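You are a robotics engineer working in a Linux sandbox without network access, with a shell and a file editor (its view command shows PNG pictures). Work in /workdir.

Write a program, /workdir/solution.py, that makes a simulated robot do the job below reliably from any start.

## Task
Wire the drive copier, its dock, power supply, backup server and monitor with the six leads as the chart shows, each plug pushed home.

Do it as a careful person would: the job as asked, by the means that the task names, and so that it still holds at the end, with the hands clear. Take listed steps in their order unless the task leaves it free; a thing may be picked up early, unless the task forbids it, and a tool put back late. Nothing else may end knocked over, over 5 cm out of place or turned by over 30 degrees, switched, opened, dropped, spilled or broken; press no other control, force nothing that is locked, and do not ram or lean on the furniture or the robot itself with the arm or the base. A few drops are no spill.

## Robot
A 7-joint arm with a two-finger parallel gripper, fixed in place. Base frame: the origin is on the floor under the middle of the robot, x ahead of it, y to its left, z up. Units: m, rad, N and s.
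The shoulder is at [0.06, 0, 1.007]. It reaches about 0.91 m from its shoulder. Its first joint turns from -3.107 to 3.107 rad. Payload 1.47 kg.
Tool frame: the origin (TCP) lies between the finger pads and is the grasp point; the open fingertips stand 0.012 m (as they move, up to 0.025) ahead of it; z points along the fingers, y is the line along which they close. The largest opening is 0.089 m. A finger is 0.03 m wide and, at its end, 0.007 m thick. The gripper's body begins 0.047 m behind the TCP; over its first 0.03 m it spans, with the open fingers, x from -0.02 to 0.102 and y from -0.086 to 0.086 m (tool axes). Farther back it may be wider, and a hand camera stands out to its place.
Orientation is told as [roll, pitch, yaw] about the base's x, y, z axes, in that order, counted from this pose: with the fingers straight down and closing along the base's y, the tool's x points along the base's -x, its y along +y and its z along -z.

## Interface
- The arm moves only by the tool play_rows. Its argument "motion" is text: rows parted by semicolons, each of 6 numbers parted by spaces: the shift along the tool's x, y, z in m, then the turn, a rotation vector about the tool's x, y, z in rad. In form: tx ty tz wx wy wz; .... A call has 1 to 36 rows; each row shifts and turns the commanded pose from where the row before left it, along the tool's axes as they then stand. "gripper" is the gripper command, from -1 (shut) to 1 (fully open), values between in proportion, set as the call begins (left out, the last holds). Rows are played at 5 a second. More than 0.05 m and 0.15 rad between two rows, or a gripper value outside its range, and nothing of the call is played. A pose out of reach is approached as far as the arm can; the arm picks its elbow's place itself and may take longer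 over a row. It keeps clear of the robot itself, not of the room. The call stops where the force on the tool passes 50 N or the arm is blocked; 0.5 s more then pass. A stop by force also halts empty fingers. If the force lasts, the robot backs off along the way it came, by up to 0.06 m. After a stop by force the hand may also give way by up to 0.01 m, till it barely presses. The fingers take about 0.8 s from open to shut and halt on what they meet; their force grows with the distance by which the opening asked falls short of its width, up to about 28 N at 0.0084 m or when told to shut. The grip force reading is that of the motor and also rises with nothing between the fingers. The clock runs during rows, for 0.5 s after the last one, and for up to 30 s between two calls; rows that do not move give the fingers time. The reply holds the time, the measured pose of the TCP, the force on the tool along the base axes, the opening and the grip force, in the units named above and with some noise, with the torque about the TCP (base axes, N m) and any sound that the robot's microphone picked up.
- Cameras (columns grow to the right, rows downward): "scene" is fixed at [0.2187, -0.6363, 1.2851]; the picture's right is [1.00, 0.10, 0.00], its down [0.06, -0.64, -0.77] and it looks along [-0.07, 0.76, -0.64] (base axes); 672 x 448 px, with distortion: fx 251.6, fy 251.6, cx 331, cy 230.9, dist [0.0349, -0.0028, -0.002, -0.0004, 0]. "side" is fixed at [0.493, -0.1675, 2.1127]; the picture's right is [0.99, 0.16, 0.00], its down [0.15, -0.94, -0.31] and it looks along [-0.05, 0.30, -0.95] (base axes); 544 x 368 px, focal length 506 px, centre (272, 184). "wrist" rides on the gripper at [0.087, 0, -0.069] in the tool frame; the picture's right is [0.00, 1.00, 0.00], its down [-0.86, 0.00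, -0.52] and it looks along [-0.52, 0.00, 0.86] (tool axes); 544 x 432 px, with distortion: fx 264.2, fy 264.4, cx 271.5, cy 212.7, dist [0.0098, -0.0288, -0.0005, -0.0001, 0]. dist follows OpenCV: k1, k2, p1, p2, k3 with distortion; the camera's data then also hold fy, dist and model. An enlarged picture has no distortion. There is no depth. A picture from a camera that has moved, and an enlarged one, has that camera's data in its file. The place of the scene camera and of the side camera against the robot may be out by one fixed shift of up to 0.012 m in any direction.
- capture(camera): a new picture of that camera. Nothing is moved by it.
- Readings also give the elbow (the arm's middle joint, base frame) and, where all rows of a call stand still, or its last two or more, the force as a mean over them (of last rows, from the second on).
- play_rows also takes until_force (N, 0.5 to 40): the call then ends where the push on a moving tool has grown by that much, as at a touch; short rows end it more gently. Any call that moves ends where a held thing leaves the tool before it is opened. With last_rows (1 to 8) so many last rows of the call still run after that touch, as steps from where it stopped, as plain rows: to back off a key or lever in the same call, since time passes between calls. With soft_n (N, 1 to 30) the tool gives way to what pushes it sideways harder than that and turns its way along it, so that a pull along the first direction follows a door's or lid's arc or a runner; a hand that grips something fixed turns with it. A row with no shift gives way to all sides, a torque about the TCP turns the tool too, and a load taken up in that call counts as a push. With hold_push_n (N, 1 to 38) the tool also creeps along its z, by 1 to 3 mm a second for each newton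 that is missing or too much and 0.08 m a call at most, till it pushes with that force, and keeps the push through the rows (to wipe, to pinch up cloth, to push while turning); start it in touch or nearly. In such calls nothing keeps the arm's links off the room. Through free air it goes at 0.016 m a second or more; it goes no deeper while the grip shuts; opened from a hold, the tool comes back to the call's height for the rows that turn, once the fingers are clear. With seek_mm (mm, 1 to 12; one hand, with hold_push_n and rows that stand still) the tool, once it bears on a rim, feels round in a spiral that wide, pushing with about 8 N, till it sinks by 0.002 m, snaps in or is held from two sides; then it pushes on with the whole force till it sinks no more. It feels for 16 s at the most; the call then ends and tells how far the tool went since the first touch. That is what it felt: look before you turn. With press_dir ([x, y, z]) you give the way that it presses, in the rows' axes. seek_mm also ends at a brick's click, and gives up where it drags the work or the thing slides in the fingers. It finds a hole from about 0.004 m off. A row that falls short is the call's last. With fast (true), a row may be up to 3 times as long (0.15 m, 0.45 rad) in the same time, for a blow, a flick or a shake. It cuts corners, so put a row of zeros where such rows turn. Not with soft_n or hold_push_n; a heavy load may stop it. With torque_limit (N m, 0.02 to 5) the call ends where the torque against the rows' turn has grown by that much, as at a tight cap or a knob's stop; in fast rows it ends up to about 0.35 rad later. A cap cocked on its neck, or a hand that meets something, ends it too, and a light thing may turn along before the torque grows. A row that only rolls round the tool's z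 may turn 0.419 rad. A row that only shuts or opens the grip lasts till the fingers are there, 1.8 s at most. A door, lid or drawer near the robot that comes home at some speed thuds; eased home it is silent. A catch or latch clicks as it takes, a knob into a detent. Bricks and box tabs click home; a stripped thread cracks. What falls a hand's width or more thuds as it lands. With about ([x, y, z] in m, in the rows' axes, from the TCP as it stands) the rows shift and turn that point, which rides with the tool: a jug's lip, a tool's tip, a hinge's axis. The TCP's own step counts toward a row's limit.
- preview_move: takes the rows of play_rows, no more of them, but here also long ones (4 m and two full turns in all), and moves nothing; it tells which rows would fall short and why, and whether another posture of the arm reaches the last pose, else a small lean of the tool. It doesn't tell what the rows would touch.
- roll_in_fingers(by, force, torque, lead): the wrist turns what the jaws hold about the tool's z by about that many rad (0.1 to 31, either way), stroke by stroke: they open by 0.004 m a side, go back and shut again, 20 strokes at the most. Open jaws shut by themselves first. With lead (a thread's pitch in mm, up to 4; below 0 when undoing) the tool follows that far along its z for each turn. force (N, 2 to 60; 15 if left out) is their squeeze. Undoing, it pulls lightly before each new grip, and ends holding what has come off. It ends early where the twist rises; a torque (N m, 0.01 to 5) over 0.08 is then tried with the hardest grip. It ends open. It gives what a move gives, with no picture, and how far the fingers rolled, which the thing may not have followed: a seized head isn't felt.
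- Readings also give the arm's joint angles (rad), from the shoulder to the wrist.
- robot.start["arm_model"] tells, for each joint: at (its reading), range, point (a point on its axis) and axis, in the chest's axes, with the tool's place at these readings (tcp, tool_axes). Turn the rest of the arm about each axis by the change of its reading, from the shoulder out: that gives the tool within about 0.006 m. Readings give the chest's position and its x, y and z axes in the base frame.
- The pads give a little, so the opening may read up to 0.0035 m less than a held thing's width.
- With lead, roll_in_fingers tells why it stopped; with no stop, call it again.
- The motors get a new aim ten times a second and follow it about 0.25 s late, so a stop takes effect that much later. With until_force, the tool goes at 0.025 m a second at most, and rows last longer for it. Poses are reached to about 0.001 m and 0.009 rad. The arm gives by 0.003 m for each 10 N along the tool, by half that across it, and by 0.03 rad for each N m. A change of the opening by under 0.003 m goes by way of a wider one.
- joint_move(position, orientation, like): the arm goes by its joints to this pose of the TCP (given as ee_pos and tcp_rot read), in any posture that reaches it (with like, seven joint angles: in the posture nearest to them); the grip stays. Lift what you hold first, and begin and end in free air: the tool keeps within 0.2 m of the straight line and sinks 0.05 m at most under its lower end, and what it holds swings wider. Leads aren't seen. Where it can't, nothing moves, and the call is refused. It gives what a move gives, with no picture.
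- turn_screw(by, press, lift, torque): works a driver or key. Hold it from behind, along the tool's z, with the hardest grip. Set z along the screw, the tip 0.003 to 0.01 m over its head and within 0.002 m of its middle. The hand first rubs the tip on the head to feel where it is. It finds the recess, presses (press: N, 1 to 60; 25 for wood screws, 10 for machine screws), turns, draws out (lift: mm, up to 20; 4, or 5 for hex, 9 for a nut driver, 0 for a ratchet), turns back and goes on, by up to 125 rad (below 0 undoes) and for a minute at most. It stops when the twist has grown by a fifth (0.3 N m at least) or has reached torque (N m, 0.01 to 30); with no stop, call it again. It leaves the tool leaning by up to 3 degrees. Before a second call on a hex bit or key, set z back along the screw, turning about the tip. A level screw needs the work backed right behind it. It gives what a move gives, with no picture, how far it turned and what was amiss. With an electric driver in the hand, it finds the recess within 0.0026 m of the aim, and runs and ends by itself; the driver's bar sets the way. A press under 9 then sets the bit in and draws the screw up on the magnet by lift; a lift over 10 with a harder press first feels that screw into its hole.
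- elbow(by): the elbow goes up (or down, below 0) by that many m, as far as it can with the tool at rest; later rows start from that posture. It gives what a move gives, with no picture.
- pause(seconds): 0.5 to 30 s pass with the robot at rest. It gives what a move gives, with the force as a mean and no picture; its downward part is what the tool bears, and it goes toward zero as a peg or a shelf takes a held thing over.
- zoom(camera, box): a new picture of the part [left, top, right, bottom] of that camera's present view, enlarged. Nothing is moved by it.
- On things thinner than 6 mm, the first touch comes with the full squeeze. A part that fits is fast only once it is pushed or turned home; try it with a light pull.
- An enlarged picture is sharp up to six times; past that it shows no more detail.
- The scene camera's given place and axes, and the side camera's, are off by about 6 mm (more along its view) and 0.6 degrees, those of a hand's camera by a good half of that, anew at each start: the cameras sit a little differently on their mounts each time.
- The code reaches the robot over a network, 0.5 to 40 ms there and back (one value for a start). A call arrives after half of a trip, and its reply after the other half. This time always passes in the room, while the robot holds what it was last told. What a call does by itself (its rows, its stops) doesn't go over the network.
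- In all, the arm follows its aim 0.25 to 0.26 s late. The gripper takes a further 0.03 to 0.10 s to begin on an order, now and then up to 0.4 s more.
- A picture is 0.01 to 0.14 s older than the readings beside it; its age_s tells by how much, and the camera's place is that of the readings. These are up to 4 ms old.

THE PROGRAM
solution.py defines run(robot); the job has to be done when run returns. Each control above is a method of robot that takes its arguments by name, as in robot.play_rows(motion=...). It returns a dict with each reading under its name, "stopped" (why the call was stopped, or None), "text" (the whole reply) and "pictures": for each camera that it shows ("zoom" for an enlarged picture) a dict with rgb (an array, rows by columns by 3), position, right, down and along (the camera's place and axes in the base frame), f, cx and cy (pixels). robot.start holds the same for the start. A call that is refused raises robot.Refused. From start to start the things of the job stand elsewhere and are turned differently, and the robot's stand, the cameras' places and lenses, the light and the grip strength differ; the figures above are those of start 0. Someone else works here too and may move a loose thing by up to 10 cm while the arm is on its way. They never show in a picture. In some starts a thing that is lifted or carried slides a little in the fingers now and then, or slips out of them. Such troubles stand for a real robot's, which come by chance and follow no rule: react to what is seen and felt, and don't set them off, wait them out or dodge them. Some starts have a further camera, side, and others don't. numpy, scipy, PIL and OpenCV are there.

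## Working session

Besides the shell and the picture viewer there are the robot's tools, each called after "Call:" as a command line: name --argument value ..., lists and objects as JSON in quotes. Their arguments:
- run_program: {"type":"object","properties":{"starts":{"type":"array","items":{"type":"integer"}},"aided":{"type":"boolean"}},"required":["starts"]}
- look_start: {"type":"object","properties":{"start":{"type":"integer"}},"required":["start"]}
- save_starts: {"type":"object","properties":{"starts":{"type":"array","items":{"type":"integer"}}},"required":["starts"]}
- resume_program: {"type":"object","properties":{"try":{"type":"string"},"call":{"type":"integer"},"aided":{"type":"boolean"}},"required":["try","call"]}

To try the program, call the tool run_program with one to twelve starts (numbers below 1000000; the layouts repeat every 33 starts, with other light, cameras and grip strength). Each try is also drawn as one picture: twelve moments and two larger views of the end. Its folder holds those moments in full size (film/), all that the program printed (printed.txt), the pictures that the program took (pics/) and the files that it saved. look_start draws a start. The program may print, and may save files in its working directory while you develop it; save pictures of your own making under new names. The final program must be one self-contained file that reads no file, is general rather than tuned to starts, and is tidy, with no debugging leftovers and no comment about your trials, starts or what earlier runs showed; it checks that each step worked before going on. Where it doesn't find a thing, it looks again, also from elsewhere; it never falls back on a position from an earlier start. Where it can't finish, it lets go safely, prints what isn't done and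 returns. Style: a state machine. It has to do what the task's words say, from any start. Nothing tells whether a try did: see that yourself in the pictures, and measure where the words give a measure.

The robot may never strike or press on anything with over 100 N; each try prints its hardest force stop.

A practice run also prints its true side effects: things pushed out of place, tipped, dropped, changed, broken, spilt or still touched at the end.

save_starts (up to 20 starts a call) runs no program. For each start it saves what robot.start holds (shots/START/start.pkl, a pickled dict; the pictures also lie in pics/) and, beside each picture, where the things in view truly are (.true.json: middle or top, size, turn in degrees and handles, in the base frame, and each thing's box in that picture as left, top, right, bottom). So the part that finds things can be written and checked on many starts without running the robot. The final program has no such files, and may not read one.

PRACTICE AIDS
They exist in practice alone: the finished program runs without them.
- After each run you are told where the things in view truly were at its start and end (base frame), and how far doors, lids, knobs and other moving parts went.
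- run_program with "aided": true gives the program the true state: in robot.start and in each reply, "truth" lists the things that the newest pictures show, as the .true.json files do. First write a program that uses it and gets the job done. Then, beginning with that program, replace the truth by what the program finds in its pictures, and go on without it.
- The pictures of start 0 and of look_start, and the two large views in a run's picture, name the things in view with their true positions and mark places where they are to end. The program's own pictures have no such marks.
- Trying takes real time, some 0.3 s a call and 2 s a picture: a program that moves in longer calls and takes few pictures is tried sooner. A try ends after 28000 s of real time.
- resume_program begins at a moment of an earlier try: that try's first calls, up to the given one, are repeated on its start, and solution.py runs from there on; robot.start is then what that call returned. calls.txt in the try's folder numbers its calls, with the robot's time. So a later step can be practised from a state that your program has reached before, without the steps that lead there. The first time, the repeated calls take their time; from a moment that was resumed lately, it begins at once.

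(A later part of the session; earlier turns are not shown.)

```bash
cd /workdir && cat src/g_job.py
```

```text
# ---------------------------------------------------------------- the job

# Other things being equal, the leads go in this order, so that finished loops seldom cover loose leads.
ORDER = ("red", "white", "purple", "black", "yellow", "green")
PORTS = {port: colour for colour, ports in CHART.items() for port in ports}
LOOP_DEPTH = 0.195

# How much higher than its socket each further push of a plug comes in.
PUSHES = (0.0, 0.0, -0.0035, 0.0035)
MOST_TRIES, MOST_CHECKS = 20, 7

# The widest gap at which a plug counts as home, the one at which it gets another push, and the gaps and skews to look for.
HOME, SNUG = 0.0025, 0.0014
LOOSENINGS = ((0.0, 0), (0.005, 0), (0.01, 0), (0.002, 12), (0.002, -12), (0.004, 25), (0.004, -25))


class Job:
    """The state machine. Each state is a method that gives the next state, or None at the end."""

    def __init__(self, robot):
        self.hand = Hand(robot)
        self.devices, self.row = None, None
        self.plugged, self.seated, self.proud, self.sheets, self.loose = set(), set(), {}, [], {}
        self.tries, self.pulls, self.snags, self.tips, self.reseats = (Counter() for _ in range(5))
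        self.failed, self.rests = ({colour: [] for colour in CHART} for _ in range(2))
        self.searches, self.checks, self.pushes, self.way = 0, 0, 0, []
        self.port, self.plug, self.room, self.plan, self.held = (None,) * 5

    # What is known of the bench

    def socket(self, port):
        return self.devices[port[0]].socket(port[1])

    def plug_at_home(self, port):
        return Plug(PORTS[port], self.socket(port) - HALF_BODY * self.row.inward, level_axes(self.row.yaw))

    def free_ports(self, colour):
        return [port for port in CHART[colour] if port not in self.seated]

    def room_around(self, plug):
        return Room(self.row, [self.row.to_row(self.socket(port))[0] for port in self.seated],
                    [other for plugs in self.loose.values() for other in plugs if other is not plug])

    def planner(self, sheets):
        colour = self.plug.colour
        return Planner(self.hand.chain, self.room, sheets, self.plug, self.socket(self.port), self.failed[colour], self.rests[colour])

    def plan_to_draw_in(self, colour, depth):
        """Plans to draw a lead in from the bench's edge, if it comes that near to it; tells whether there is a plan."""
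        ends = [end for end in (sheet.outermost(colour) for sheet in self.sheets) if end]
        gaps = [self.row.to_row(end.middle - 0.018 * end.axes[:, 0])[1] - BENCH_EDGE for end in ends]
        if min(gaps, default=np.inf) < depth:
            self.plug, self.port = ends[np.argmin(gaps)], min(self.free_ports(colour), key=self.tries.__getitem__)
            self.room = self.room_around(self.plug)
            self.plan = self.planner(self.sheets).by_cable(overhang=0.11 * (min(gaps) < 0.01))
        return self.plan is not None

    def sway(self):
        """The way to tip a plug that lies on its side: at first the way it leans, and after two tries the other."""
        return (-1) ** (self.tips[self.plug.colour] // 2 + int(self.plug.roll < -deg(6)))

    def close_view(self, plug, distance, yaws, tilts):
        """A list of one enlarged view of a plug, or of none if the hand can't get there."""
        hand = self.hand
        if hand.perch(plug.middle, distance, yaws, deg(tilts), lambda *pose: self.room.clearance(*pose, hand.width) > 0.02):
            return [hand.look(plug.surroundings(0.05))]
        return []

    def measure(self, plug, views):
        """The plug as the views show it. Unless it plainly lies flat, it is also looked at from the side."""
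        flat = plug.rolled() if plug.on_side else copy(plug)
        if flat.refine(views, LYING) >= 0.88:
            return flat
        views = views + self.close_view(plug, 0.24, plug.yaw + deg([90, -90, 60, -60, 120, -120]), (45, 36, 53))
        propped = flat.in_any_attitude(views, self.row.foot)
        return propped if propped.fit > flat.refine(views, LYING) + 0.04 else flat

    def is_seated(self, plug, view):
        """Whether what seems to lie on the bench is a plug in its socket."""
        seen = [view.on_plane(view.project(self.plug_at_home(port).middle), plug.middle, UP)[0]
                for port in CHART[plug.colour] if port in self.seated]
        return any(np.linalg.norm(point - plug.middle) < 0.018 for point in seen)

    def loose_plugs(self, sheets, colour):
        return distinct([plug for sheet in sheets for plug in sheet.plugs(colour) if not self.is_seated(plug, sheet.view)])

    def scan(self, places, reach, distance, tilts):
        """Looks over the bench from above these places along the row, and notes the loose plugs."""
        hand, row, self.sheets = self.hand, self.row, []
        for place in sorted(places, key=lambda place: abs(place - row.to_row(hand.position)[0])):
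            target = row.from_row(np.array([place, -0.145, 0]))
            if hand.perch(target, distance, row.yaw + deg([0, 15, -15]), deg(tilts)):
                for side in (-1, 1):
                    box = np.array(list(product((place, place + side * reach), (-0.32, 0.02), [0])))
                    self.sheets.append(Sheet(hand.look(row.from_row(box)), row))
        self.loose = {colour: self.loose_plugs(self.sheets, colour)[:len(self.free_ports(colour))]
                      for colour in CHART if self.free_ports(colour)}

    def next_plug(self, colour):
        """The lead's plug that goes next, with its socket, such that its loop won't cross itself."""
        plugs, ports = self.loose[colour], self.free_ports(colour)
        if len(plugs) == 1:
            return plugs[0], min(ports, key=lambda port: np.linalg.norm(self.socket(port) - plugs[0].middle) + self.tries[port] // 7)
        left = plugs[0].axes[:, 1] + plugs[1].axes[:, 1]
        pairs = zip(sorted(plugs, key=lambda plug: -plug.middle @ left), ports)
        return min(pairs, key=lambda pair: self.tries[pair[1]] // 5 - pair[0].middle @ self.row.inward)

    def urgency(self, colour):
        """Lower for a lead that is begun, that lies free, and whose loop won't come down on other plugs."""
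        setbacks = len(self.failed[colour])
        if len(self.free_ports(colour)) == 1:
            return 3 * setbacks - 12
        left, right = (self.row.to_row(self.socket(port))[0] for port in CHART[colour])
        angles = np.linspace(0, np.pi, 60)
        loop = self.row.from_row(np.c_[(left + right + (right - left) * np.cos(angles)) / 2, -LOOP_DEPTH * np.sin(angles), 0 * angles])
        others = [plug for other in other_leads(colour) for plug in self.loose.get(other, [])]
        gaps = [min(np.linalg.norm(loop - plug.middle + back * plug.axes[:, 0], axis=1).min() for back in (0, 0.035)) for plug in others]
        return (1.2 * ORDER.index(colour) + 2 * np.sum(np.exp(-(np.array(gaps) / 0.035) ** 2)) + 1.5 * setbacks
                + 2 * sum(entanglement(self.sheets, plug) for plug in self.loose[colour]))

    # What is in the hand

    def holds(self, plug):
        """Whether the fingers stand as they do on this plug. A square one may be held across its corners."""
        widest = plug.width * np.sqrt(2) if plug.is_square else plug.width
        slack = 0.0009 if 0 < abs(plug.width - plug.height) < 0.003 else 0.0014
        return plug.width - slack < self.hand.width < widest + slack

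    def plug_in_hand(self):
        return self.held.at(self.hand.position + self.hand.axes @ self.held.middle, self.hand.axes @ self.held.axes)

    def measure_in_hand(self):
        """The held plug in the tool's axes, as the hand's camera sees it."""
        hand, plug = self.hand, self.plug_in_hand()
        view = hand.look(plug.surroundings(0.03))
        plug.width += (hand.width - plug.width) * (1 - 2 * plug.rounding / plug.width) * (hand.width > plug.width + 0.001) - 0.0003
        guesses = [plug.at(plug.middle + slide * plug.axes[:, 0], plug.axes) for slide in (0, -0.006, 0.006)]
        seen = between_pads(max(guesses, key=lambda guess: guess.refine([view], SLIDING)), hand.position, hand.axes)
        seen.width = self.held.width
        return seen

    def goes(self, poses):
        """Carries the plug through the poses; stops where the lead tugs or the plug is lost."""
        hand = self.hand
        for position, axes in poses:
            self.way.append((hand.position, hand.axes))
            if not hand.move(position, axes, step=0.02, until_force=min(4 + 2 * self.snags[self.port], 12)) or hand.width < 0.006:
                return False
        return True

    def let_go(self):
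        hand = self.hand
        hand.open(max(hand.width + 0.008, self.plan.grasp.opening))
        if abs(hand.axes[2, 1]) > 0.3:
            hand.move(hand.position - 0.035 * hand.axes[:, 2], step=0.005, still=0)
        hand.move(hand.position + 0.07 * UP, step=0.015, still=0)

    def withdraw(self):
        """Lets go of a plug in its socket and draws back along the fingers, so that a loop of cable slides off them."""
        hand = self.hand
        hand.open(max(hand.width, self.plug.width) + 0.008)
        hand.move(hand.position - 0.10 * hand.axes[:, 2], step=0.012, still=0)

    def pose_before_socket(self, gap):
        axes = self.plan.socket_axes
        tip = self.socket(self.port) - gap * self.row.inward + PUSHES[self.pushes] * UP
        return pose_holding(self.held, tip - (HALF_BODY + self.plug.tip) * axes[:, 0], axes)

    def press(self, rows, force, **options):
        """Presses the held plug toward the devices; tells whether it snapped in."""
        self.hand.heard("snap")
        self.hand.play(rows, hold_push_n=force, press_dir=(self.hand.axes.T @ self.row.inward).tolist(), **options)
        return self.hand.heard("snap")

    def rock_home(self):
        """Presses a plug that is part of the way in, and rocks it about its nose."""
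        swings = [np.r_[0, 0, 0, deg(1.5) * self.held.axes[:, axis] * way]
                  for axis in (1, 2) for way in (1, 1, -1, -1, -1, -1, 1, 1)]
        nose = self.held.middle + HALF_BODY * self.held.axes[:, 0]
        return self.press([STILL] * 5, 28) or self.press([STILL] * 3 + swings + [STILL] * 2, 28, about=nose.tolist())

    # The states

    def find_row(self):
        self.searches += 1
        copier = find_copier(self.hand)
        self.devices = None if copier is None else map_fronts(self.hand, copier)
        if self.devices is None:
            return self.find_row if self.searches < 3 else self.finish
        self.row = self.devices["copier"]
        return self.survey

    def survey(self):
        if self.hand.heard("pop") or len(self.seated) == len(PORTS):
            return self.verify
        self.scan((-0.27, 0.24), 0.28, 0.42, (15, 5, 25, 35, 45))
        return self.choose

    def choose(self):
        """Fetches a plug that hangs over the edge; else goes on with one that was just laid down, or with the most urgent lead."""
        place, self.plan = self.plan and self.plan.place, None
        leads = [colour for colour in self.loose if min(self.tries[port] for port in self.free_ports(colour)) < MOST_TRIES]
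        if not leads:
            return self.verify
        for colour in leads:
            if sum(plug.fit > 0.65 for plug in self.loose[colour]) < len(self.free_ports(colour)) and self.plan_to_draw_in(colour, 0.01):
                self.tries[self.port] += 1
                return self.grasp
        laid_down = [plug for plug in self.loose[place.colour] if np.linalg.norm(plug.middle - place.middle) < 0.08] if place else []
        colour = min(leads, key=self.urgency)
        if laid_down and self.tries[self.port] < MOST_TRIES:
            self.plug = min(laid_down, key=lambda plug: np.linalg.norm(plug.middle - place.middle))
        elif self.loose[colour]:
            self.plug, self.port = self.next_plug(colour)
        else:
            self.plug, self.port = None, min(self.free_ports(colour), key=self.tries.__getitem__)
        self.tries[self.port] += 1
        return self.inspect if self.plug else self.search

    def search(self):
        """Looks more closely for a missing plug; failing that, plans to stir its lead."""
        colour, tries = PORTS[self.port], self.tries[self.port]
        self.scan(np.array([-0.37, -0.03, 0.31]) + 0.04 * (tries % 3 - 1), 0.21, 0.38, np.roll((15, 30, 5, 45), tries // 2))
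        if self.loose[colour]:
            self.plug = self.loose[colour][0]
            return self.inspect
        if self.plan_to_draw_in(colour, -BENCH_EDGE):
            return self.grasp
        self.failed[colour].append(self.socket(self.port))
        return self.choose

    def inspect(self):
        """Measures the chosen plug from above and from aslant, and plans how to take it."""
        plug, failed = self.plug, self.failed[self.plug.colour]
        self.room = self.room_around(plug)
        yaws = [plug.yaw, self.row.yaw, yaw_of(plug.middle - self.hand.chain.shoulder)]
        views = self.close_view(plug, 0.21, yaws, (12, 22, 0)) + self.close_view(plug, 0.26, yaws, (45, 53, 36))
        sheets = [Sheet(view, self.row) for view in views]
        found = [other for other in self.loose_plugs(sheets, plug.colour) if np.linalg.norm(other.middle - plug.middle) < 0.02]
        measured = self.measure((found + [plug])[0], views) if views else None
        if measured and measured.fit > (0.4 if found else 0.7):
            self.plug = measured
            planner, sway = self.planner(sheets[:1] + self.sheets), self.sway()
            limit = 4.3 + 2.5 * self.pulls[plug.colour] - 0.7 * len(failed) - 3 * self.snags[self.port]
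            self.plan = planner.by_body(limit, sway) or planner.by_cable() or planner.by_body(np.inf, sway) or planner.by_body(12, -sway)
        elif any(np.linalg.norm(point - plug.middle) < 0.01 for point in failed):
            self.plan = self.planner(sheets[:1] + self.sheets).by_cable()
        if self.plan is None:
            failed.append(plug.middle)
        return self.grasp if self.plan else self.survey

    def grasp(self):
        hand, grasp, by_cable = self.hand, self.plan.grasp, self.plan.pull is not None
        self.way = []
        hand.open(grasp.opening)
        if not hand.swing(np.r_[grasp.position[:2], FREE_HEIGHT], grasp.axes, [self.plan.joints]):
            return self.give_up
        if hand.move(grasp.position + 0.025 * UP, grasp.axes, step=0.02, still=2):
            hand.move(grasp.position - 0.002 * by_cable * UP, grasp.axes, step=0.003, until_force=3)
        if hand.position[2] - grasp.position[2] > (0.002 if by_cable else 0.005):
            return self.give_up
        if hand.reply["stopped"] and not by_cable:
            hand.move(hand.position + 0.001 * UP)
        hand.play([STILL] * 5, gripper=-1)
        if by_cable:
            return self.pull_cable if 0.0012 < hand.width < 0.0075 else self.give_up
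        other_face = not self.holds(self.plug) and self.holds(self.plug.rolled())
        self.plug = self.plug.rolled() if other_face else self.plug
        self.held = between_pads(self.plug, hand.position, hand.axes, grasp.style.along)
        if not (self.holds(self.plug) or 0.008 < hand.width < self.plug.width + 0.0045):
            return self.give_up
        return self.rethink if other_face or self.plan.place is None and not self.holds(self.plug) else self.carry

    def rethink(self):
        """Plans to lay down a plug that can't go in as it is held."""
        self.plug = self.plug_in_hand()
        planner, grasp = self.planner(self.sheets), self.plan.grasp.as_it_is(self.hand, self.held)
        plan = planner.to_rest(grasp, self.sway()) or planner.to_rest(grasp, -self.sway())
        if plan is None:
            return self.put_back
        self.failed[self.plug.colour].append(self.plan.grasp.position)
        self.plan, self.way = plan, []
        return self.carry

    def give_up(self):
        self.failed[self.plug.colour].append(self.plan.grasp.position)
        self.let_go()
        self.plan = None
        return self.survey

    def pull_cable(self):
        """Draws a plug into the open by its cable."""
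        hand, start = self.hand, self.hand.position
        hand.move(start + DRAG_HEIGHT * UP, step=0.005, until_force=4)
        hand.move(start + DRAG_HEIGHT * UP + self.plan.pull, step=0.005, until_force=4)
        hand.move(np.r_[hand.position[:2], start[2] + 0.002], step=0.003, until_force=3)
        self.pulls[self.plug.colour] += 1
        self.let_go()
        return self.survey

    def carry(self):
        hand, place = self.hand, self.plan.place
        goal = (self.socket(self.port), self.plan.socket_axes) if place is None else (place.middle, level_axes(place.yaw))
        if not self.goes(way_aloft(self.room, self.held, hand.position, hand.axes, *goal)):
            if hand.width > 0.006 and hand.reply["stopped"]:
                self.snags[self.port] += 1
            elif hand.width > 0.006:
                hand.chain.dead_ends.append(hand.joints)
            return self.put_back
        self.pushes = 0
        return self.align if place is None else self.lay_down

    def lay_down(self):
        hand, place = self.hand, self.plan.place
        self.goes(way_down(self.held, place))
        hand.move(*pose_holding(self.held, place.middle + 0.0005 * UP, place.axes), step=0.003, until_force=3)
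        self.tips[place.colour] += place.on_side
        self.rests[place.colour].append(place.middle)
        self.let_go()
        return self.survey

    def put_back(self):
        """Takes a plug that can't go on back the way it came, and sets it down."""
        hand = self.hand
        for position, axes in reversed(self.way[1:4]):
            if hand.width < 0.006 or not hand.move(position, axes, step=0.02, until_force=6):
                break
        if hand.width > 0.006:
            drop = self.plug_in_hand().middle[2] - self.plug.height / 2 - self.row.foot[2]
            hand.move(hand.position - drop * UP, step=0.004, until_force=3)
        return self.give_up

    def align(self):
        """Brings the plug before its socket and makes up for any slide in the fingers."""
        if not self.goes([self.pose_before_socket(0.022)]):
            return self.put_back
        self.hand.settle()
        held, seen = self.held, self.measure_in_hand()
        if self.pushes and seen.fit < 0.42:
            return self.put_back
        slide, _, rise = held.axes.T @ (seen.middle + HALF_BODY * (seen.axes[:, 0] - held.axes[:, 0]) - held.middle)
        if seen.fit > 0.55:
            moved = abs(rise) > 0.0035 or np.linalg.norm(turn_vector(seen.axes @ held.axes.T)) > deg(10)
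            self.held = seen if moved or self.pushes == 1 else held.at(held.middle + slide * held.axes[:, 0], held.axes)
        return self.push if self.goes([self.pose_before_socket(0.003)]) else self.put_back

    def push(self):
        hand = self.hand
        if self.press([STILL] * 3, 20, seek_mm=5 if self.pushes == 0 else 6):
            return self.release
        part_way_in = hand.width > 0.006 and -0.004 < self.gap(self.port, self.plug_in_hand()) < self.plug.tip - 0.004
        if part_way_in and self.rock_home():
            return self.release
        hand.move(hand.position - 0.02 * self.row.inward, step=0.004)
        self.pushes += 1
        if hand.width < 0.006:
            return self.give_up
        return self.align if self.pushes < len(PUSHES) and self.holds(self.plug) else self.rethink

    def release(self):
        colour = self.plug.colour
        self.seated.add(self.port)
        self.plugged.add(self.port)
        self.failed[colour], self.rests[colour] = [], []
        self.pulls[colour] = self.tips[colour] = self.snags[self.port] = 0
        self.withdraw()
        return self.survey

    def gap(self, port, plug):
        """How far a plug's nose stands from the front of its device."""
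        return (self.socket(port) - plug.middle - HALF_BODY * plug.axes[:, 0]) @ self.row.inward

    def needs_push(self, port, plug):
        """Whether a plug in a socket is not home, or is not snug and has not been pushed often already."""
        gap, askew = self.gap(port, plug), abs(wrap(plug.yaw - self.row.yaw)) > deg(6)
        return gap > HOME or gap > SNUG and self.reseats[port] < 2 or askew and self.reseats[port] == 0

    def ways_to_reseat(self):
        """Grasps of the plug as it stands in its socket, each with the axes to push it in.

        Those come first for which the hand has room and the arm has reach; to gain reach, the hand may lean.
        """
        plug, home, room, ways = self.plug, self.plug_at_home(self.port), self.room_around(None), []
        hold = plug.middle - (0.002 + 0.018 * abs(wrap(plug.yaw - self.row.yaw))) * plug.axes[:, 0] - 0.004 * UP
        for lean, style in product(deg([0, 3, -3, 6, -6]), PLAIN_STYLES):
            grasp, axes = Grasp(plug.at(hold, level_axes(plug.yaw + lean)), style, self.row.foot[2]), level_axes(self.row.yaw + lean)
            poses = (grasp.position, grasp.axes), pose_holding(grasp.held, home.middle, axes)
            reach = min(self.hand.chain.spare_reach(*pose) for pose in poses)
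            ways.append((min(reach, 0.015) + min(room.clearance(grasp.position, grasp.axes, grasp.opening), 0.001), grasp, axes))
        return [way[1:] for way in sorted(ways, key=lambda way: -way[0])]

    def plugs_at(self, device):
        """The plugs that are seen in a device's sockets, by their ports."""
        hand, room, plugs = self.hand, self.room_around(None), {}
        ports = [(device.name, label) for label in device.sockets if (device.name, label) in self.plugged]
        for tilts, swings in (((15, 25, 35, 45), (0, 20, -20)), ((45, 35, 53), (30, -30, 0))):
            unseen = [port for port in ports if port not in plugs]
            if unseen and hand.perch(device.foot + SOCKET_HEIGHT * UP - 0.02 * device.inward, 0.27, device.yaw + deg(swings),
                                     deg(tilts), lambda *pose: room.clearance(*pose, hand.width) > 0.02):
                for port in unseen:
                    home = self.plug_at_home(port)
                    view = hand.look(home.surroundings(0.032))
                    poses = [(gap, level_axes(device.yaw + deg(skew))) for gap, skew in LOOSENINGS]
                    guesses = [home.at(self.socket(port) - (HALF_BODY + gap) * axes[:, 0], axes) for gap, axes in poses]
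                    plug = max(guesses, key=lambda guess: guess.refine([view], SEATED))
                    if plug.fit > 0.45:
                        plugs[port] = plug
        return plugs

    def verify(self):
        """Looks at every plug that was put in, to see that it still is home."""
        self.checks += 1
        devices = sorted(self.devices.values(), key=lambda device: device.place)
        plugs = {port: plug for device in devices for port, plug in self.plugs_at(device).items()}
        self.seated, self.plan = {port for port, plug in plugs.items() if self.gap(port, plug) < HOME}, None
        self.proud = {port: plug for port, plug in plugs.items() if self.needs_push(port, plug)}
        if self.checks >= MOST_CHECKS:
            return self.finish
        if self.proud:
            return self.reseat
        pending = [port for port in PORTS if port not in self.seated and self.tries[port] < MOST_TRIES]
        return self.survey if pending else self.finish

    def reseat(self):
        """Takes hold of a plug that stands out of its socket or askew in it, sets it straight and pushes it home again."""
        hand = self.hand
        self.port, self.plug = self.proud.popitem()
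        self.reseats[self.port] += 1
        self.seated.discard(self.port)
        gap = self.gap(self.port, self.plug)
        hand.open(self.plug.width + 0.012)
        grasp, axes = next(((grasp, axes) for grasp, axes in self.ways_to_reseat()[:5]
                            if hand.swing(grasp.position + 0.06 * UP - 0.02 * self.row.inward, grasp.axes)), (None, None))
        if grasp is not None:
            hand.move(grasp.position, grasp.axes, step=0.004, until_force=3)
            if np.linalg.norm(hand.position - grasp.position) < 0.005:
                hand.play([STILL] * 5, gripper=-1)
            if abs(hand.width - self.plug.width) < 0.004:
                self.held = between_pads(self.plug, hand.position, hand.axes)
                middle = self.socket(self.port) - (HALF_BODY + gap) * self.row.inward
                hand.move(*pose_holding(self.held, middle, axes), step=0.002, until_force=15)
                if not self.press([STILL] * 8, 20) and gap > HOME:
                    self.rock_home()
            self.withdraw()
        return self.reseat if self.proud else self.verify

    def finish(self):
        self.hand.rise(FREE_HEIGHT + 0.05)
        for (device, label), colour in PORTS.items():
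            if (device, label) not in self.seated:
                print(f"Not done: the {colour} lead is not in the {device}'s {label} socket.")
        return None


def run(robot):
    state = Job(robot).find_row
    while state is not None:
        state = state()
```

```bash
cd /workdir && sed -n '893,935p' runs/030_start168/dev.txt | cut -c1-200; cat src/x_force.py
```

```text
   #750 play_rows open<withdraw<reseat t 1226.5 p [0.6856, 0.1552, 0.7907] F [0.0, 0.1, -0.5] w 0.0226 q [-0.6  0.9  0.9  2.   0.2 -0.1 -1.2]  
   #751 play_rows move<withdraw<reseat t 1228.8 p [0.6387, 0.1101, 0.8591] F [-0.1, 0.1, -0.2] w 0.0226 q [-1.   0.7  1.1  2.3  0.2 -0.1 -1.2]  
   #752 play_rows move<withdraw<reseat t 1229.5 p [0.6343, 0.1044, 0.8602] F [0.6, -0.5, 0.1] w 0.0226 q [-1.   0.7  1.2  2.3  0.2 -0.  -1.2]  
  = reseat ('copier', 'NETWORK') yellow (50.1 -14.2 34.1) yaw -0 pitch -3 roll 0 fit 0.99
STATE reseat #752 pic 154 real 1556
   #753 play_rows open<reseat t 1231.0 p [0.6347, 0.1043, 0.8593] F [-0.1, 0.2, -0.4] w 0.0238 q [-1.   0.7  1.2  2.3  0.2 -0.  -1.2]  
   #754 play_rows move<rise<swing_to<swing t 1232.0 p [0.6349, 0.1038, 0.9209] F [-0.2, -0.1, 0.9] w 0.0238 q [-1.1  0.6  1.3  2.3  0.2  0.1 -1.1]  
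   #755 joint_move joint_move<swing_to<swing<reseat t 1234.9 p [0.4025, 0.4108, 0.9196] F [0.7, -0.2, -0.3] w 0.0238 q [ 0.7  0.1  0.4  2.4  1.  -0.3 -0.8]  
   #756 play_rows move<swing_to<swing<reseat t 1236.0 p [0.4037, 0.4122, 0.8529] F [-0.4, -0.7, 0.2] w 0.0238 q [ 0.6  0.3  0.5  2.5  0.6 -0.5 -0.5]  
   #757 play_rows move<reseat t 1239.9 p [0.4174, 0.4251, 0.7924] F [-0.3, 0.0, 0.3] w 0.0238 q [ 0.6  0.6  0.4  2.4  0.5 -0.7 -0.4]  
   #758 play_rows reseat t 1241.8 p [0.4174, 0.425, 0.7924] F [0.7, -0.8, 0.7] w 0.0169 q [ 0.6  0.6  0.4  2.4  0.5 -0.7 -0.4]  
   #759 play_rows open<withdraw<reseat t 1243.0 p [0.4174, 0.425, 0.7924] F [0.9, -0.5, -0.2] w 0.025 q [ 0.6  0.6  0.4  2.4  0.5 -0.7 -0.4]  
   #760 play_rows move<withdraw<reseat t 1245.3 p [0.3666, 0.3754, 0.8633] F [-0.4, 0.1, -0.3] w 0.025 q [ 0.5  0.2  0.5  2.7  0.5 -0.5 -0.3]  
  = reseat ('dock', 'POWER') white (-330.4 -13.4 34.0) yaw -1 pitch 0 roll 1 fit 0.90
STATE reseat #760 pic 154 real 1566
   #761 play_rows open<reseat t 1246.5 p [0.3666, 0.3755, 0.8634] F [0.0, -0.5, -0.2] w 0.0289 q [ 0.5  0.2  0.5  2.7  0.5 -0.5 -0.3]  
   #762 play_rows move<rise<swing_to<swing t 1247.5 p [0.3673, 0.3765, 0.9205] F [-0.6, 0.5, 0.7] w 0.0289 q [ 0.5 -0.1  0.6  2.7  0.8 -0.3 -0.5]  
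   #763 joint_move joint_move<swing_to<swing<reseat t 1250.3 p [0.3319, 0.4815, 0.9195] F [-0.2, 0.6, -0.5] w 0.0289 q [ 2.3  0.4 -1.1  2.3  1.4 -0.1 -0.8]  
   #764 play_rows move<swing_to<swing<reseat t 1251.6 p [0.3323, 0.481, 0.8534] F [-0.4, -0.2, 0.9] w 0.0289 q [ 2.3  0.7 -1.1  2.2  2.1  0.1 -1.4]  
   #765 play_rows move<reseat t 1255.6 p [0.347, 0.4964, 0.7924] F [-0.5, -1.0, -0.3] w 0.0289 q [ 2.2  0.9 -1.   2.1  2.3  0.3 -1.4]  
   #766 play_rows reseat t 1257.5 p [0.3472, 0.496, 0.7924] F [0.5, -1.3, 1.0] w 0.0172 q [ 2.2  0.9 -1.   2.1  2.3  0.3 -1.4]  
   #767 play_rows move<reseat t 1258.4 p [0.3472, 0.4968, 0.7932] F [-1.3, -1.8, 1.9] w 0.0172 q [ 2.2  0.9 -1.   2.1  2.2  0.2 -1.3]  
   #768 play_rows press<reseat t 1260.6 p [0.3481, 0.4969, 0.793] F [-13.9, -15.2, 6.7] w 0.0172 q [ 2.2  0.9 -1.   2.1  2.2  0.2 -1.3]  
   #769 play_rows open<withdraw<reseat t 1262.6 p [0.3481, 0.4968, 0.793] F [-0.2, 0.3, 0.0] w 0.0251 q [ 2.2  0.9 -1.   2.1  2.2  0.2 -1.3]  
   #770 play_rows move<withdraw<reseat t 1264.9 p [0.3049, 0.455, 0.8662] F [0.5, 0.2, 0.4] w 0.0251 q [ 2.4  0.5 -1.1  2.3  2.1  0.  -1.3]  
   #771 play_rows move<withdraw<reseat t 1265.7 p [0.3, 0.4497, 0.8663] F [-0.2, 0.3, 0.3] w 0.0251 q [ 2.4  0.5 -1.1  2.3  2.  -0.  -1.3]  
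  = reseat ('dock', 'OLD') red (-429.9 -13.6 33.9) yaw 0 pitch 2 roll -0 fit 0.89
STATE verify #771 pic 154 real 1586
   #772 play_rows move<rise<swing_to<swing t 1267.1 p [0.3007, 0.4481, 0.9811] F [-0.5, 0.2, 0.9] w 0.0251 q [ 1.8  0.1 -0.4  2.   2.4 -0.5 -2. ]  
   #773 joint_move joint_move<swing_to<swing<perch t 1270.7 p [0.3423, 0.4213, 0.9797] F [0.7, 0.3, 0.0] w 0.0251 q [ 1.5 -0.1 -0.5  2.2 -0.1  0.8  0.3]  
   #774 play_rows move<swing_to<swing<perch t 1271.4 p [0.3411, 0.4221, 0.9674] F [-0.9, 0.1, -0.2] w 0.0251 q [ 1.5 -0.  -0.5  2.2 -0.1  0.8  0.3]  
   #776 zoom look<plugs_at<_g<verify pic 154
   #777 zoom look<plugs_at<_g<verify pic 155
   #778 zoom look<plugs_at<_g<verify pic 156
  = gaps dock OLD -0.8 y1 f0.82 | NEW -0.0 y0 f0.94 | POWER -0.5 y-1 f0.90
   #779 joint_move joint_move<swing_to<swing<perch t 1274.4 p [0.459, 0.3044, 0.9657] F [-0.6, 0.0, 0.8] w 0.0251 q [ 0.9 -0.1 -0.2  2.2  0.   0.7 -0.2]  
   #781 zoom look<plugs_at<_g<verify pic 157
   #782 zoom look<plugs_at<_g<verify pic 158
  = gaps supply DOCK -0.3 y-0 f0.91 | COPIER 1.1 y1 f0.95
   #783 joint_move joint_move<swing_to<swing<perch t 1277.4 p [0.6109, 0.1526, 0.9664] F [0.2, -0.5, 0.9] w 0.0251 q [ 0.2  0.2  0.1  1.9  0.2  0.9 -0.7]  
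   #785 zoom look<plugs_at<_g<verify pic 159
   #786 zoom look<plugs_at<_g<verify pic 160
   #787 zoom look<plugs_at<_g<verify pic 161
_np=Job.needs_push
def _n(self,port,plug):
    forced=port in (('monitor','SCREEN'),('dock','OLD'),('dock','POWER'),('copier','NETWORK')) and self.reseats[port]==0
    return forced or _np(self,port,plug)
Job.needs_push=_n
```

```bash
cd /workdir && cat src/a_core.py src/b_bench.py
```

```text
from collections import Counter, namedtuple
from copy import copy
from functools import cache, cached_property
from heapq import heappop, heappush
from itertools import islice, product, takewhile

import cv2
import numpy as np
from scipy.optimize import least_squares
from scipy.spatial.transform import Rotation

UP = np.array([0.0, 0.0, 1.0])
deg = np.radians


# ---------------------------------------------------------------- geometry

def turn(vector):
    """The rotation matrix of a rotation vector."""
    return cv2.Rodrigues(np.asarray(vector, float))[0]


def turn_vector(matrix):
    return Rotation.from_matrix(matrix).as_rotvec()


def wrap(angle):
    return (angle + np.pi) % (2 * np.pi) - np.pi


def heading(yaw):
    return np.array([np.cos(yaw), np.sin(yaw), 0.0])


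def yaw_of(vector):
    return np.arctan2(vector[1], vector[0])


def level_axes(yaw, pitch=0.0, roll=0.0):
    """Columns: ahead, left, up. Pitch raises the first and roll the second."""
    axes = turn(UP * yaw)
    return axes @ turn([0, -pitch, 0]) @ turn([roll, 0, 0]) if pitch or roll else axes


def hand_axes(yaw, tilt=0.0, roll=0.0):
    """Tool axes with the camera's side toward yaw and the fingers swung that way by tilt."""
    return level_axes(yaw) @ turn([roll, 0, 0]) @ turn([0, -tilt, 0]) @ np.diag([1.0, -1.0, -1.0])


TOOL_AT_ZERO = np.diag([-1.0, 1.0, -1.0])


def axes_of_reading(angles):
    return Rotation.from_euler("xyz", angles).as_matrix() @ TOOL_AT_ZERO


def reading_of_axes(axes):
    return Rotation.from_matrix(axes @ TOOL_AT_ZERO).as_euler("xyz")


class View:
    """A picture with its camera. mount is the camera's shift and turn against its given place."""

    def __init__(self, picture, mount=None):
        self.rgb = np.ascontiguousarray(picture["rgb"])
        self.size = np.array(self.rgb.shape[1::-1])
        self.focal = np.array([picture["f"], picture.get("fy", picture["f"])], float)
        self.centre = np.array([picture["cx"], picture["cy"]], float) - 0.5
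        self.dist = np.array(picture.get("dist", np.zeros(5)), float)
        self.given_origin = np.array(picture["position"], float)
        u, _, vt = np.linalg.svd(np.array([picture[k] for k in ("right", "down", "along")], float).T)
        self.given_axes = u @ vt
        self.set_mount(np.zeros(6) if mount is None else mount)

    def set_mount(self, mount):
        self.origin = self.given_origin + self.given_axes @ mount[:3]
        self.axes = self.given_axes @ turn(mount[3:])

    def project(self, points):
        """Pixels of points; those behind the camera or far off its axis land outside the picture."""
        local = (np.asarray(points) - self.origin) @ self.axes
        depth = np.maximum(local[..., 2], 1e-6)
        x, y = local[..., 0] / depth, local[..., 1] / depth
        if self.dist.any():
            k1, k2, p1, p2, k3 = self.dist
            r2 = np.minimum(x * x + y * y, 2.7)
            gain = 1 + r2 * (k1 + r2 * (k2 + r2 * k3))
            xy = np.clip(x * y, -2.7, 2.7)
            x, y = (x * gain + 2 * p1 * xy + p2 * (r2 + 2 * np.minimum(x * x, 2.7)),
                    y * gain + 2 * p2 * xy + p1 * (r2 + 2 * np.minimum(y * y, 2.7)))
        return np.clip(np.stack([x, y], -1) * self.focal + self.centre, -9999, 9999)

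    def rays(self, pixels):
        flat = (np.asarray(pixels, float).reshape(-1, 1, 2) - self.centre) / self.focal
        if self.dist.any():
            flat = cv2.undistortPoints(flat, np.eye(3), self.dist)
        return np.c_[flat[:, 0], np.ones(len(flat))] @ self.axes.T

    def on_plane(self, pixels, point, normal):
        rays = self.rays(pixels)
        return self.origin + rays * ((point - self.origin) @ normal / (rays @ normal))[:, None]

    def pixel_size(self, point):
        return (point - self.origin) @ self.axes[:, 2] / self.focal[0]

    def shows(self, pixels, margin=0):
        return ((pixels >= margin) & (pixels <= self.size - 1 - margin)).all(-1)

    def sample(self, points, image=None):
        """The picture at a grid of points, and which of them it shows."""
        pixels = self.project(points).astype(np.float32)
        image = self.rgb if image is None else image
        values = cv2.remap(image, pixels, None, cv2.INTER_LINEAR, borderMode=cv2.BORDER_REPLICATE)
        return values, self.shows(pixels)


def grid(origin, across, down):
    """Points origin + across[j] + down[i]."""
    return origin + down[:, None, :] + across[None, :, :]


ARM_LENGTH, WRIST_LENGTH, WRIST_OFFSET = 0.646, 0.247, 0.076


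class Chain:
    """The arm's kinematics, to choose postures and to tell what is within reach."""

    def __init__(self, start):
        model, chest = start["arm_model"], np.array(start["chest position"])
        self.at, self.range = np.array(model["at"]), np.array(model["range"])
        self.points = np.array(model["point"]) + chest
        self.directions = np.array([a / np.linalg.norm(a) for a in model["axis"]])
        self.tcp, self.tool_axes = np.array(model["tcp"]) + chest, np.array(model["tool_axes"]).T
        self.shoulder, self.dead_ends = self.points[1], []

    def forward(self, joints):
        """TCP, tool axes, and each joint's point and axis."""
        rotation, shift, points, directions = np.eye(3), np.zeros(3), [], []
        for point, direction, change in zip(self.points, self.directions, joints - self.at):
            points.append(rotation @ point + shift)
            directions.append(rotation @ direction)
            step = turn(direction * change)
            shift = shift + rotation @ (point - step @ point)
            rotation = rotation @ step
        return rotation @ self.tcp + shift, rotation @ self.tool_axes, np.array(points), np.array(directions)

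    def solve(self, position, axes, joints, steps=30):
        """Joint angles for a pose, searched from joints on, or None."""
        joints = np.array(joints, float)
        low, high = self.range[:, 0] + 0.15, self.range[:, 1] - 0.15
        for _ in range(steps):
            tcp, tool, points, directions = self.forward(joints)
            error = np.r_[position - tcp, 0.3 * turn_vector(axes @ tool.T)]
            if np.linalg.norm(error) < 3e-4:
                return joints
            jacobian = np.r_[np.cross(directions, tcp - points).T, 0.3 * directions.T]
            for _ in range(2):
                step = jacobian.T @ np.linalg.solve(jacobian @ jacobian.T + 1e-4 * np.eye(6), error)
                jacobian[:, (joints <= low) & (step < 0) | (joints >= high) & (step > 0)] = 0
            joints = np.clip(joints + step * min(1.0, 0.3 / max(np.abs(step).max(), 1e-9)), low, high)
        return None

    def is_roomy(self, joints):
        """Whether a posture keeps clear of the robot itself, and of those in which the arm has got stuck."""
        elbow, wrist = self.forward(joints)[2][[3, 5]] - self.shoulder
        return (elbow[2] > 0.0 and np.hypot(*wrist[:2]) > 0.17 and (joints[3] < 2.85 or joints[5] > -0.2)
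                and all(np.linalg.norm(joints - stuck) > 0.7 for stuck in self.dead_ends))

    def spare_reach(self, position, axes):
        """How much farther the arm could stretch at a pose."""
        wrist = position - WRIST_LENGTH * axes[:, 2] - self.shoulder
        along = wrist @ axes[:, 2]
        return ARM_LENGTH - np.hypot(along, np.sqrt(wrist @ wrist - along ** 2) - WRIST_OFFSET)

    def postures(self, position, axes):
        """Yields roomy elbow-up postures for a pose, the plainest first."""
        if self.spare_reach(position, axes) < 0:
            return
        wrist = position - WRIST_LENGTH * axes[:, 2] - self.shoulder
        twist = wrap(yaw_of(wrist) - yaw_of(np.cross(UP, axes[:, 1])))
        for swing, bend in ((0.0, 0.8), (0.0, -0.8), (0.6, 0.8), (-0.6, 0.8), (0.6, -0.8), (-0.6, -0.8)):
            for roll in (twist, -twist) if abs(twist) > 2.3 else (twist,):
                seed = [yaw_of(wrist) - swing, 0.4, swing, 1.9, 0.0, bend, np.clip(roll, -2.7, 2.7)]
                joints = self.solve(position, axes, seed)
                if joints is not None and self.is_roomy(joints):
                    yield joints

    def follow(self, joints, poses):
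        """The posture after going through the poses on straight lines, or None if the arm gets stuck."""
        for position, axes in poses:
            start, tool = self.forward(joints)[:2]
            twist = turn_vector(tool.T @ axes)
            count = int(max(np.linalg.norm(position - start) / 0.1, np.linalg.norm(twist) / 0.4)) + 1
            for part in np.arange(1, count + 1) / count:
                joints = self.solve(start + part * (position - start), tool @ turn(part * twist), joints, 12)
                if joints is None or not self.is_roomy(joints):
                    return None
        return joints


# ---------------------------------------------------------------- the devices and their sockets

USUAL_BENCH = 0.74
SOCKET_HEIGHT = 0.034
BOX_HEIGHT, BOX_DEPTH = 0.085, 0.115
RIM = 0.0008
HOLES = {"usb": (0.0130, 0.0055), "barrel": (0.0060, 0.0060), "network": (0.0128, 0.0090), "video": (0.0150, 0.0055)}

# Each device's place along the row (to the right of the copier's middle), its width, whether its
# front is dark, and its sockets with their kind and their place from the front's middle.
DEVICES = {
    "dock": (-0.380, 0.155, True, {"OLD": ("usb", -0.050), "NEW": ("usb", 0.0), "POWER": ("barrel", 0.050)}),
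    "supply": (-0.215, 0.110, False, {"DOCK": ("barrel", -0.027), "COPIER": ("barrel", 0.027)}),
    "copier": (0.0, 0.254, True, {"POWER": ("barrel", -0.100), "SOURCE": ("usb", -0.050), "TARGET": ("usb", 0.0),
                                  "NETWORK": ("network", 0.050), "SCREEN": ("video", 0.100)}),
    "server": (0.210, 0.100, False, {"NETWORK": ("network", 0.0)}),
    "monitor": (0.365, 0.147, True, {"SCREEN": ("video", -0.020)}),
}


class Device:
    """A box on the bench. foot is the middle of its front's lower edge; yaw points into the front."""

    def __init__(self, name, foot, yaw):
        self.name, self.foot, self.yaw = name, np.array(foot), yaw
        self.place, self.width, self.dark, self.sockets = DEVICES[name]
        self.views = []

    @property
    def inward(self):
        return heading(self.yaw)

    @property
    def right(self):
        return heading(self.yaw - np.pi / 2)

    def to_row(self, points):
        """Points as their way from the foot: to the right, inward and up."""
        return (points - self.foot) @ level_axes(self.yaw - np.pi / 2)

    def from_row(self, points):
        return self.foot + points @ level_axes(self.yaw - np.pi / 2).T

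    def socket(self, label):
        return self.foot + self.sockets[label][1] * self.right + SOCKET_HEIGHT * UP

    def patch(self, view, middle, half, pitch):
        """The front around a point as seen square on, in the colour that reflections spoil least."""
        across, down = (np.arange(-round(h / pitch), round(h / pitch) + 1)[:, None] * pitch for h in half)
        rgb, shown = view.sample(grid(middle, across * self.right, -down * UP))
        return rgb.min(2).astype(np.float32), shown


def detail(image, sigma):
    return image - cv2.GaussianBlur(image, (0, 0), sigma)


def socket_template(kind, dark, pitch):
    """A socket as it looks square on: a dark hole in a light rim."""
    half = np.array(HOLES[kind]) / 2
    x, y = np.meshgrid(*(np.arange(-round((h + 0.003) / pitch), round((h + 0.003) / pitch) + 1) * pitch for h in half))
    out = np.hypot(x, y) - half[0] if kind == "barrel" else np.maximum(np.abs(x) - half[0], np.abs(y) - half[1])
    drawn = np.clip(out / pitch + 0.5, 0, 1) - dark * 0.9 * np.clip((out - RIM) / pitch + 0.5, 0, 1)
    return detail(cv2.GaussianBlur(drawn.astype(np.float32), (0, 0), 0.0004 / pitch), 0.0015 / pitch)


def search_front(device, reach, swing):
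    """Moves the device, by up to reach and swing, to where its sockets show best in its views.

    Gives their mean likeness there.
    """
    pitch, half = 0.0004, np.array([device.width / 2 + 2 * reach, 0.015 + 1.5 * reach])
    middle = device.foot + SOCKET_HEIGHT * UP
    steps = np.arange(-reach, reach + 0.001, 0.002)
    across, depth, rise, yaw = (a.ravel()[:, None] for a in np.meshgrid(
        steps, steps, np.arange(-0.008, 0.009, 0.002), np.arange(-swing, swing + 0.001, deg(1.5))))
    shifts = across * device.right + depth * device.inward + rise * UP
    total = 0.0
    for view in device.views:
        image = detail(device.patch(view, middle, half, pitch)[0], 0.0015 / pitch)
        for kind, place in device.sockets.values():
            template = socket_template(kind, device.dark, pitch)
            likeness = cv2.matchTemplate(image, template, cv2.TM_CCOEFF_NORMED)
            likeness = cv2.GaussianBlur(cv2.dilate(np.maximum(likeness, 0), np.ones((13, 13))), (0, 0), 2)
            rays = middle - view.origin + shifts + place * (np.cos(yaw) * device.right + np.sin(yaw) * device.inward)
            seen = rays * ((middle - view.origin) @ device.inward / (rays @ device.inward))[:, None]
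            seen += view.origin - middle
            rows, columns = (np.clip(along / pitch + size / 2, 0, size - 1).astype(int)
                             for along, size in zip((-seen[:, 2], seen @ device.right), likeness.shape))
            total = total + likeness[rows, columns]
    best = np.argmax(total)
    device.foot, device.yaw = device.foot + shifts[best], device.yaw + yaw[best, 0]
    return total[best] / len(device.views) / len(device.sockets)


def best_match(image, template):
    """The template's offset from the image's middle in pixels, and how alike they are there."""
    match = cv2.matchTemplate(image, template, cv2.TM_CCOEFF_NORMED)
    _, likeness, _, (x, y) = cv2.minMaxLoc(match)
    if not (0 < x < match.shape[1] - 1 and 0 < y < match.shape[0] - 1):
        return np.zeros(2), 0.0
    fine = [(a - c) / (2 * min(a - 2 * b + c, -1e-9)) for a, b, c in (match[y, x - 1:x + 2], match[y - 1:y + 2, x])]
    return np.array([x, y]) + fine - (np.array(match.shape[::-1]) - 1) / 2, likeness


def sight_socket(device, label, view, reach):
    """The pixel of a socket's middle, or None."""
    pitch, kind = 0.00015, device.sockets[label][0]
    middle = device.socket(label)
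    image, shown = device.patch(view, middle, np.array(HOLES[kind]) / 2 + 0.003 + reach, pitch)
    offset, likeness = best_match(detail(image, 0.0015 / pitch), socket_template(kind, device.dark, pitch))
    if likeness < 0.5 or shown.mean() < 0.8:
        return None
    return view.project(middle + pitch * (offset[0] * device.right - offset[1] * UP))


def sight_lettering(device, first, second):
    """Pairs of pixels at which two views show the same bit of the lettering on a front."""
    pitch, half, pairs = 0.00025, np.array([0.009, 0.007]), []
    for height in (0.052, 0.067):
        for place in np.arange(-device.width / 2 + 0.016, device.width / 2 - 0.015, 0.017):
            middle = device.foot + place * device.right + height * UP
            template, shown = device.patch(first, middle, half, pitch)
            image, also = device.patch(second, middle, half + 0.004, pitch)
            if not (shown.all() and also.all()) or np.diff(template, axis=1).std() < 2.5:
                continue
            offset, likeness = best_match(detail(image, 6), detail(template, 6))
            if likeness > 0.8:
                moved = middle + pitch * (offset[0] * device.right - offset[1] * UP)
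                pairs.append((first.project(middle), second.project(moved)))
    return np.array(pairs).reshape(-1, 2, 2)


def adjust(devices, mount, reach):
    """Fits the row of devices and the camera's mount to all views of the fronts.

    Gives the mount and, for each device, its sockets' worst miss (infinite if one went unseen).
    """
    sights, ties = [], []
    for device in devices:
        sights += [(device, label, view, sight_socket(device, label, view, reach))
                   for view in device.views for label in device.sockets]
        ties += [(device, a, b, sight_lettering(device, a, b)) for a, b in zip(device.views, device.views[1:])]

    def miss(device, label, view, pixel):
        return view.on_plane(pixel, device.foot, device.inward)[0] - device.socket(label)

    def residuals(x):
        for device, (across, depth) in zip(devices, x[10:].reshape(-1, 2)):
            device.yaw = x[9]
            device.foot = x[6:9] + (device.place + across) * device.right + depth * device.inward
            for view in device.views:
                view.set_mount(x[:6])
        errors = [miss(*sight) / 0.0001 for sight in sights if sight[3] is not None]
        errors += [(a.on_plane(pairs[:, 0], device.foot, device.inward)
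                    - b.on_plane(pairs[:, 1], device.foot, device.inward)).ravel() / 0.0002
                   for device, a, b, pairs in ties if len(pairs)]
        return np.concatenate(errors + [x[:3] / 0.004, x[3:6] / 0.008, x[10:] / 0.0003])

    first = devices[0]
    offsets = [((d.foot - first.foot) @ first.right - d.place, (d.foot - first.foot) @ first.inward) for d in devices]
    x = least_squares(residuals, np.r_[mount, first.foot, first.yaw, np.ravel(offsets)],
                      loss="soft_l1", x_scale=0.01, max_nfev=60).x
    residuals(x)
    return x[:6], {device: max(np.inf if s[3] is None else np.linalg.norm(miss(*s)) for s in sights if s[0] is device)
                   for device in devices}


def blue_outlines(view):
    hsv = cv2.cvtColor(cv2.GaussianBlur(view.rgb, (0, 0), 1.0), cv2.COLOR_RGB2HSV)
    mask = cv2.morphologyEx(cv2.inRange(hsv, (98, 85, 22), (122, 255, 255)), cv2.MORPH_CLOSE, np.ones((3, 3)))
    outlines = cv2.findContours(mask, cv2.RETR_EXTERNAL, cv2.CHAIN_APPROX_NONE)[0]
    return [outline[:, 0] for outline in sorted(outlines, key=cv2.contourArea, reverse=True)[:4]]


def spot_copier(views, shoulder):
    """Roughly where the largest blue thing within reach is, or None."""
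    best, largest = None, 0.004
    for view in views:
        for outline in blue_outlines(view):
            point = view.on_plane(outline.mean(0), (USUAL_BENCH + 0.05) * UP, UP)[0]
            depth = (point - view.origin) @ view.axes[:, 2]
            area = cv2.contourArea(outline) * (depth / view.focal[0]) ** 2
            if depth > 0 and area > largest and np.hypot(*(point - shoulder)[:2]) < 0.9:
                best, largest = point, area
    return best


def fit_copier(view, middle, yaw):
    """The copier from its outline in a view from above, or None."""
    outlines = blue_outlines(view)
    if not outlines or not view.shows(outlines[0], 2).all():
        return None
    angles = np.arange(32) * np.pi / 16
    directions = np.array([np.cos(angles), np.sin(angles)])
    extent = (outlines[0] @ directions).max(0)
    corners = np.array([[a, b, c] for a in (0, BOX_DEPTH) for b in (-0.127, 0.127) for c in (0.004, 0.080)])

    def residuals(x):
        return (view.project(x[:3] + corners @ level_axes(x[3]).T) @ directions).max(0) - extent

    foot = middle - 0.05 * (heading(yaw) + UP)
    fit = min((least_squares(residuals, np.r_[foot, yaw + swing], loss="soft_l1", x_scale=[0.01, 0.01, 0.01, 0.1])
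               for swing in (0.0, 0.6, -0.6)), key=lambda result: result.cost)
    return Device("copier", fit.x[:3], fit.x[3]) if np.median(np.abs(fit.fun)) < 3 else None
```

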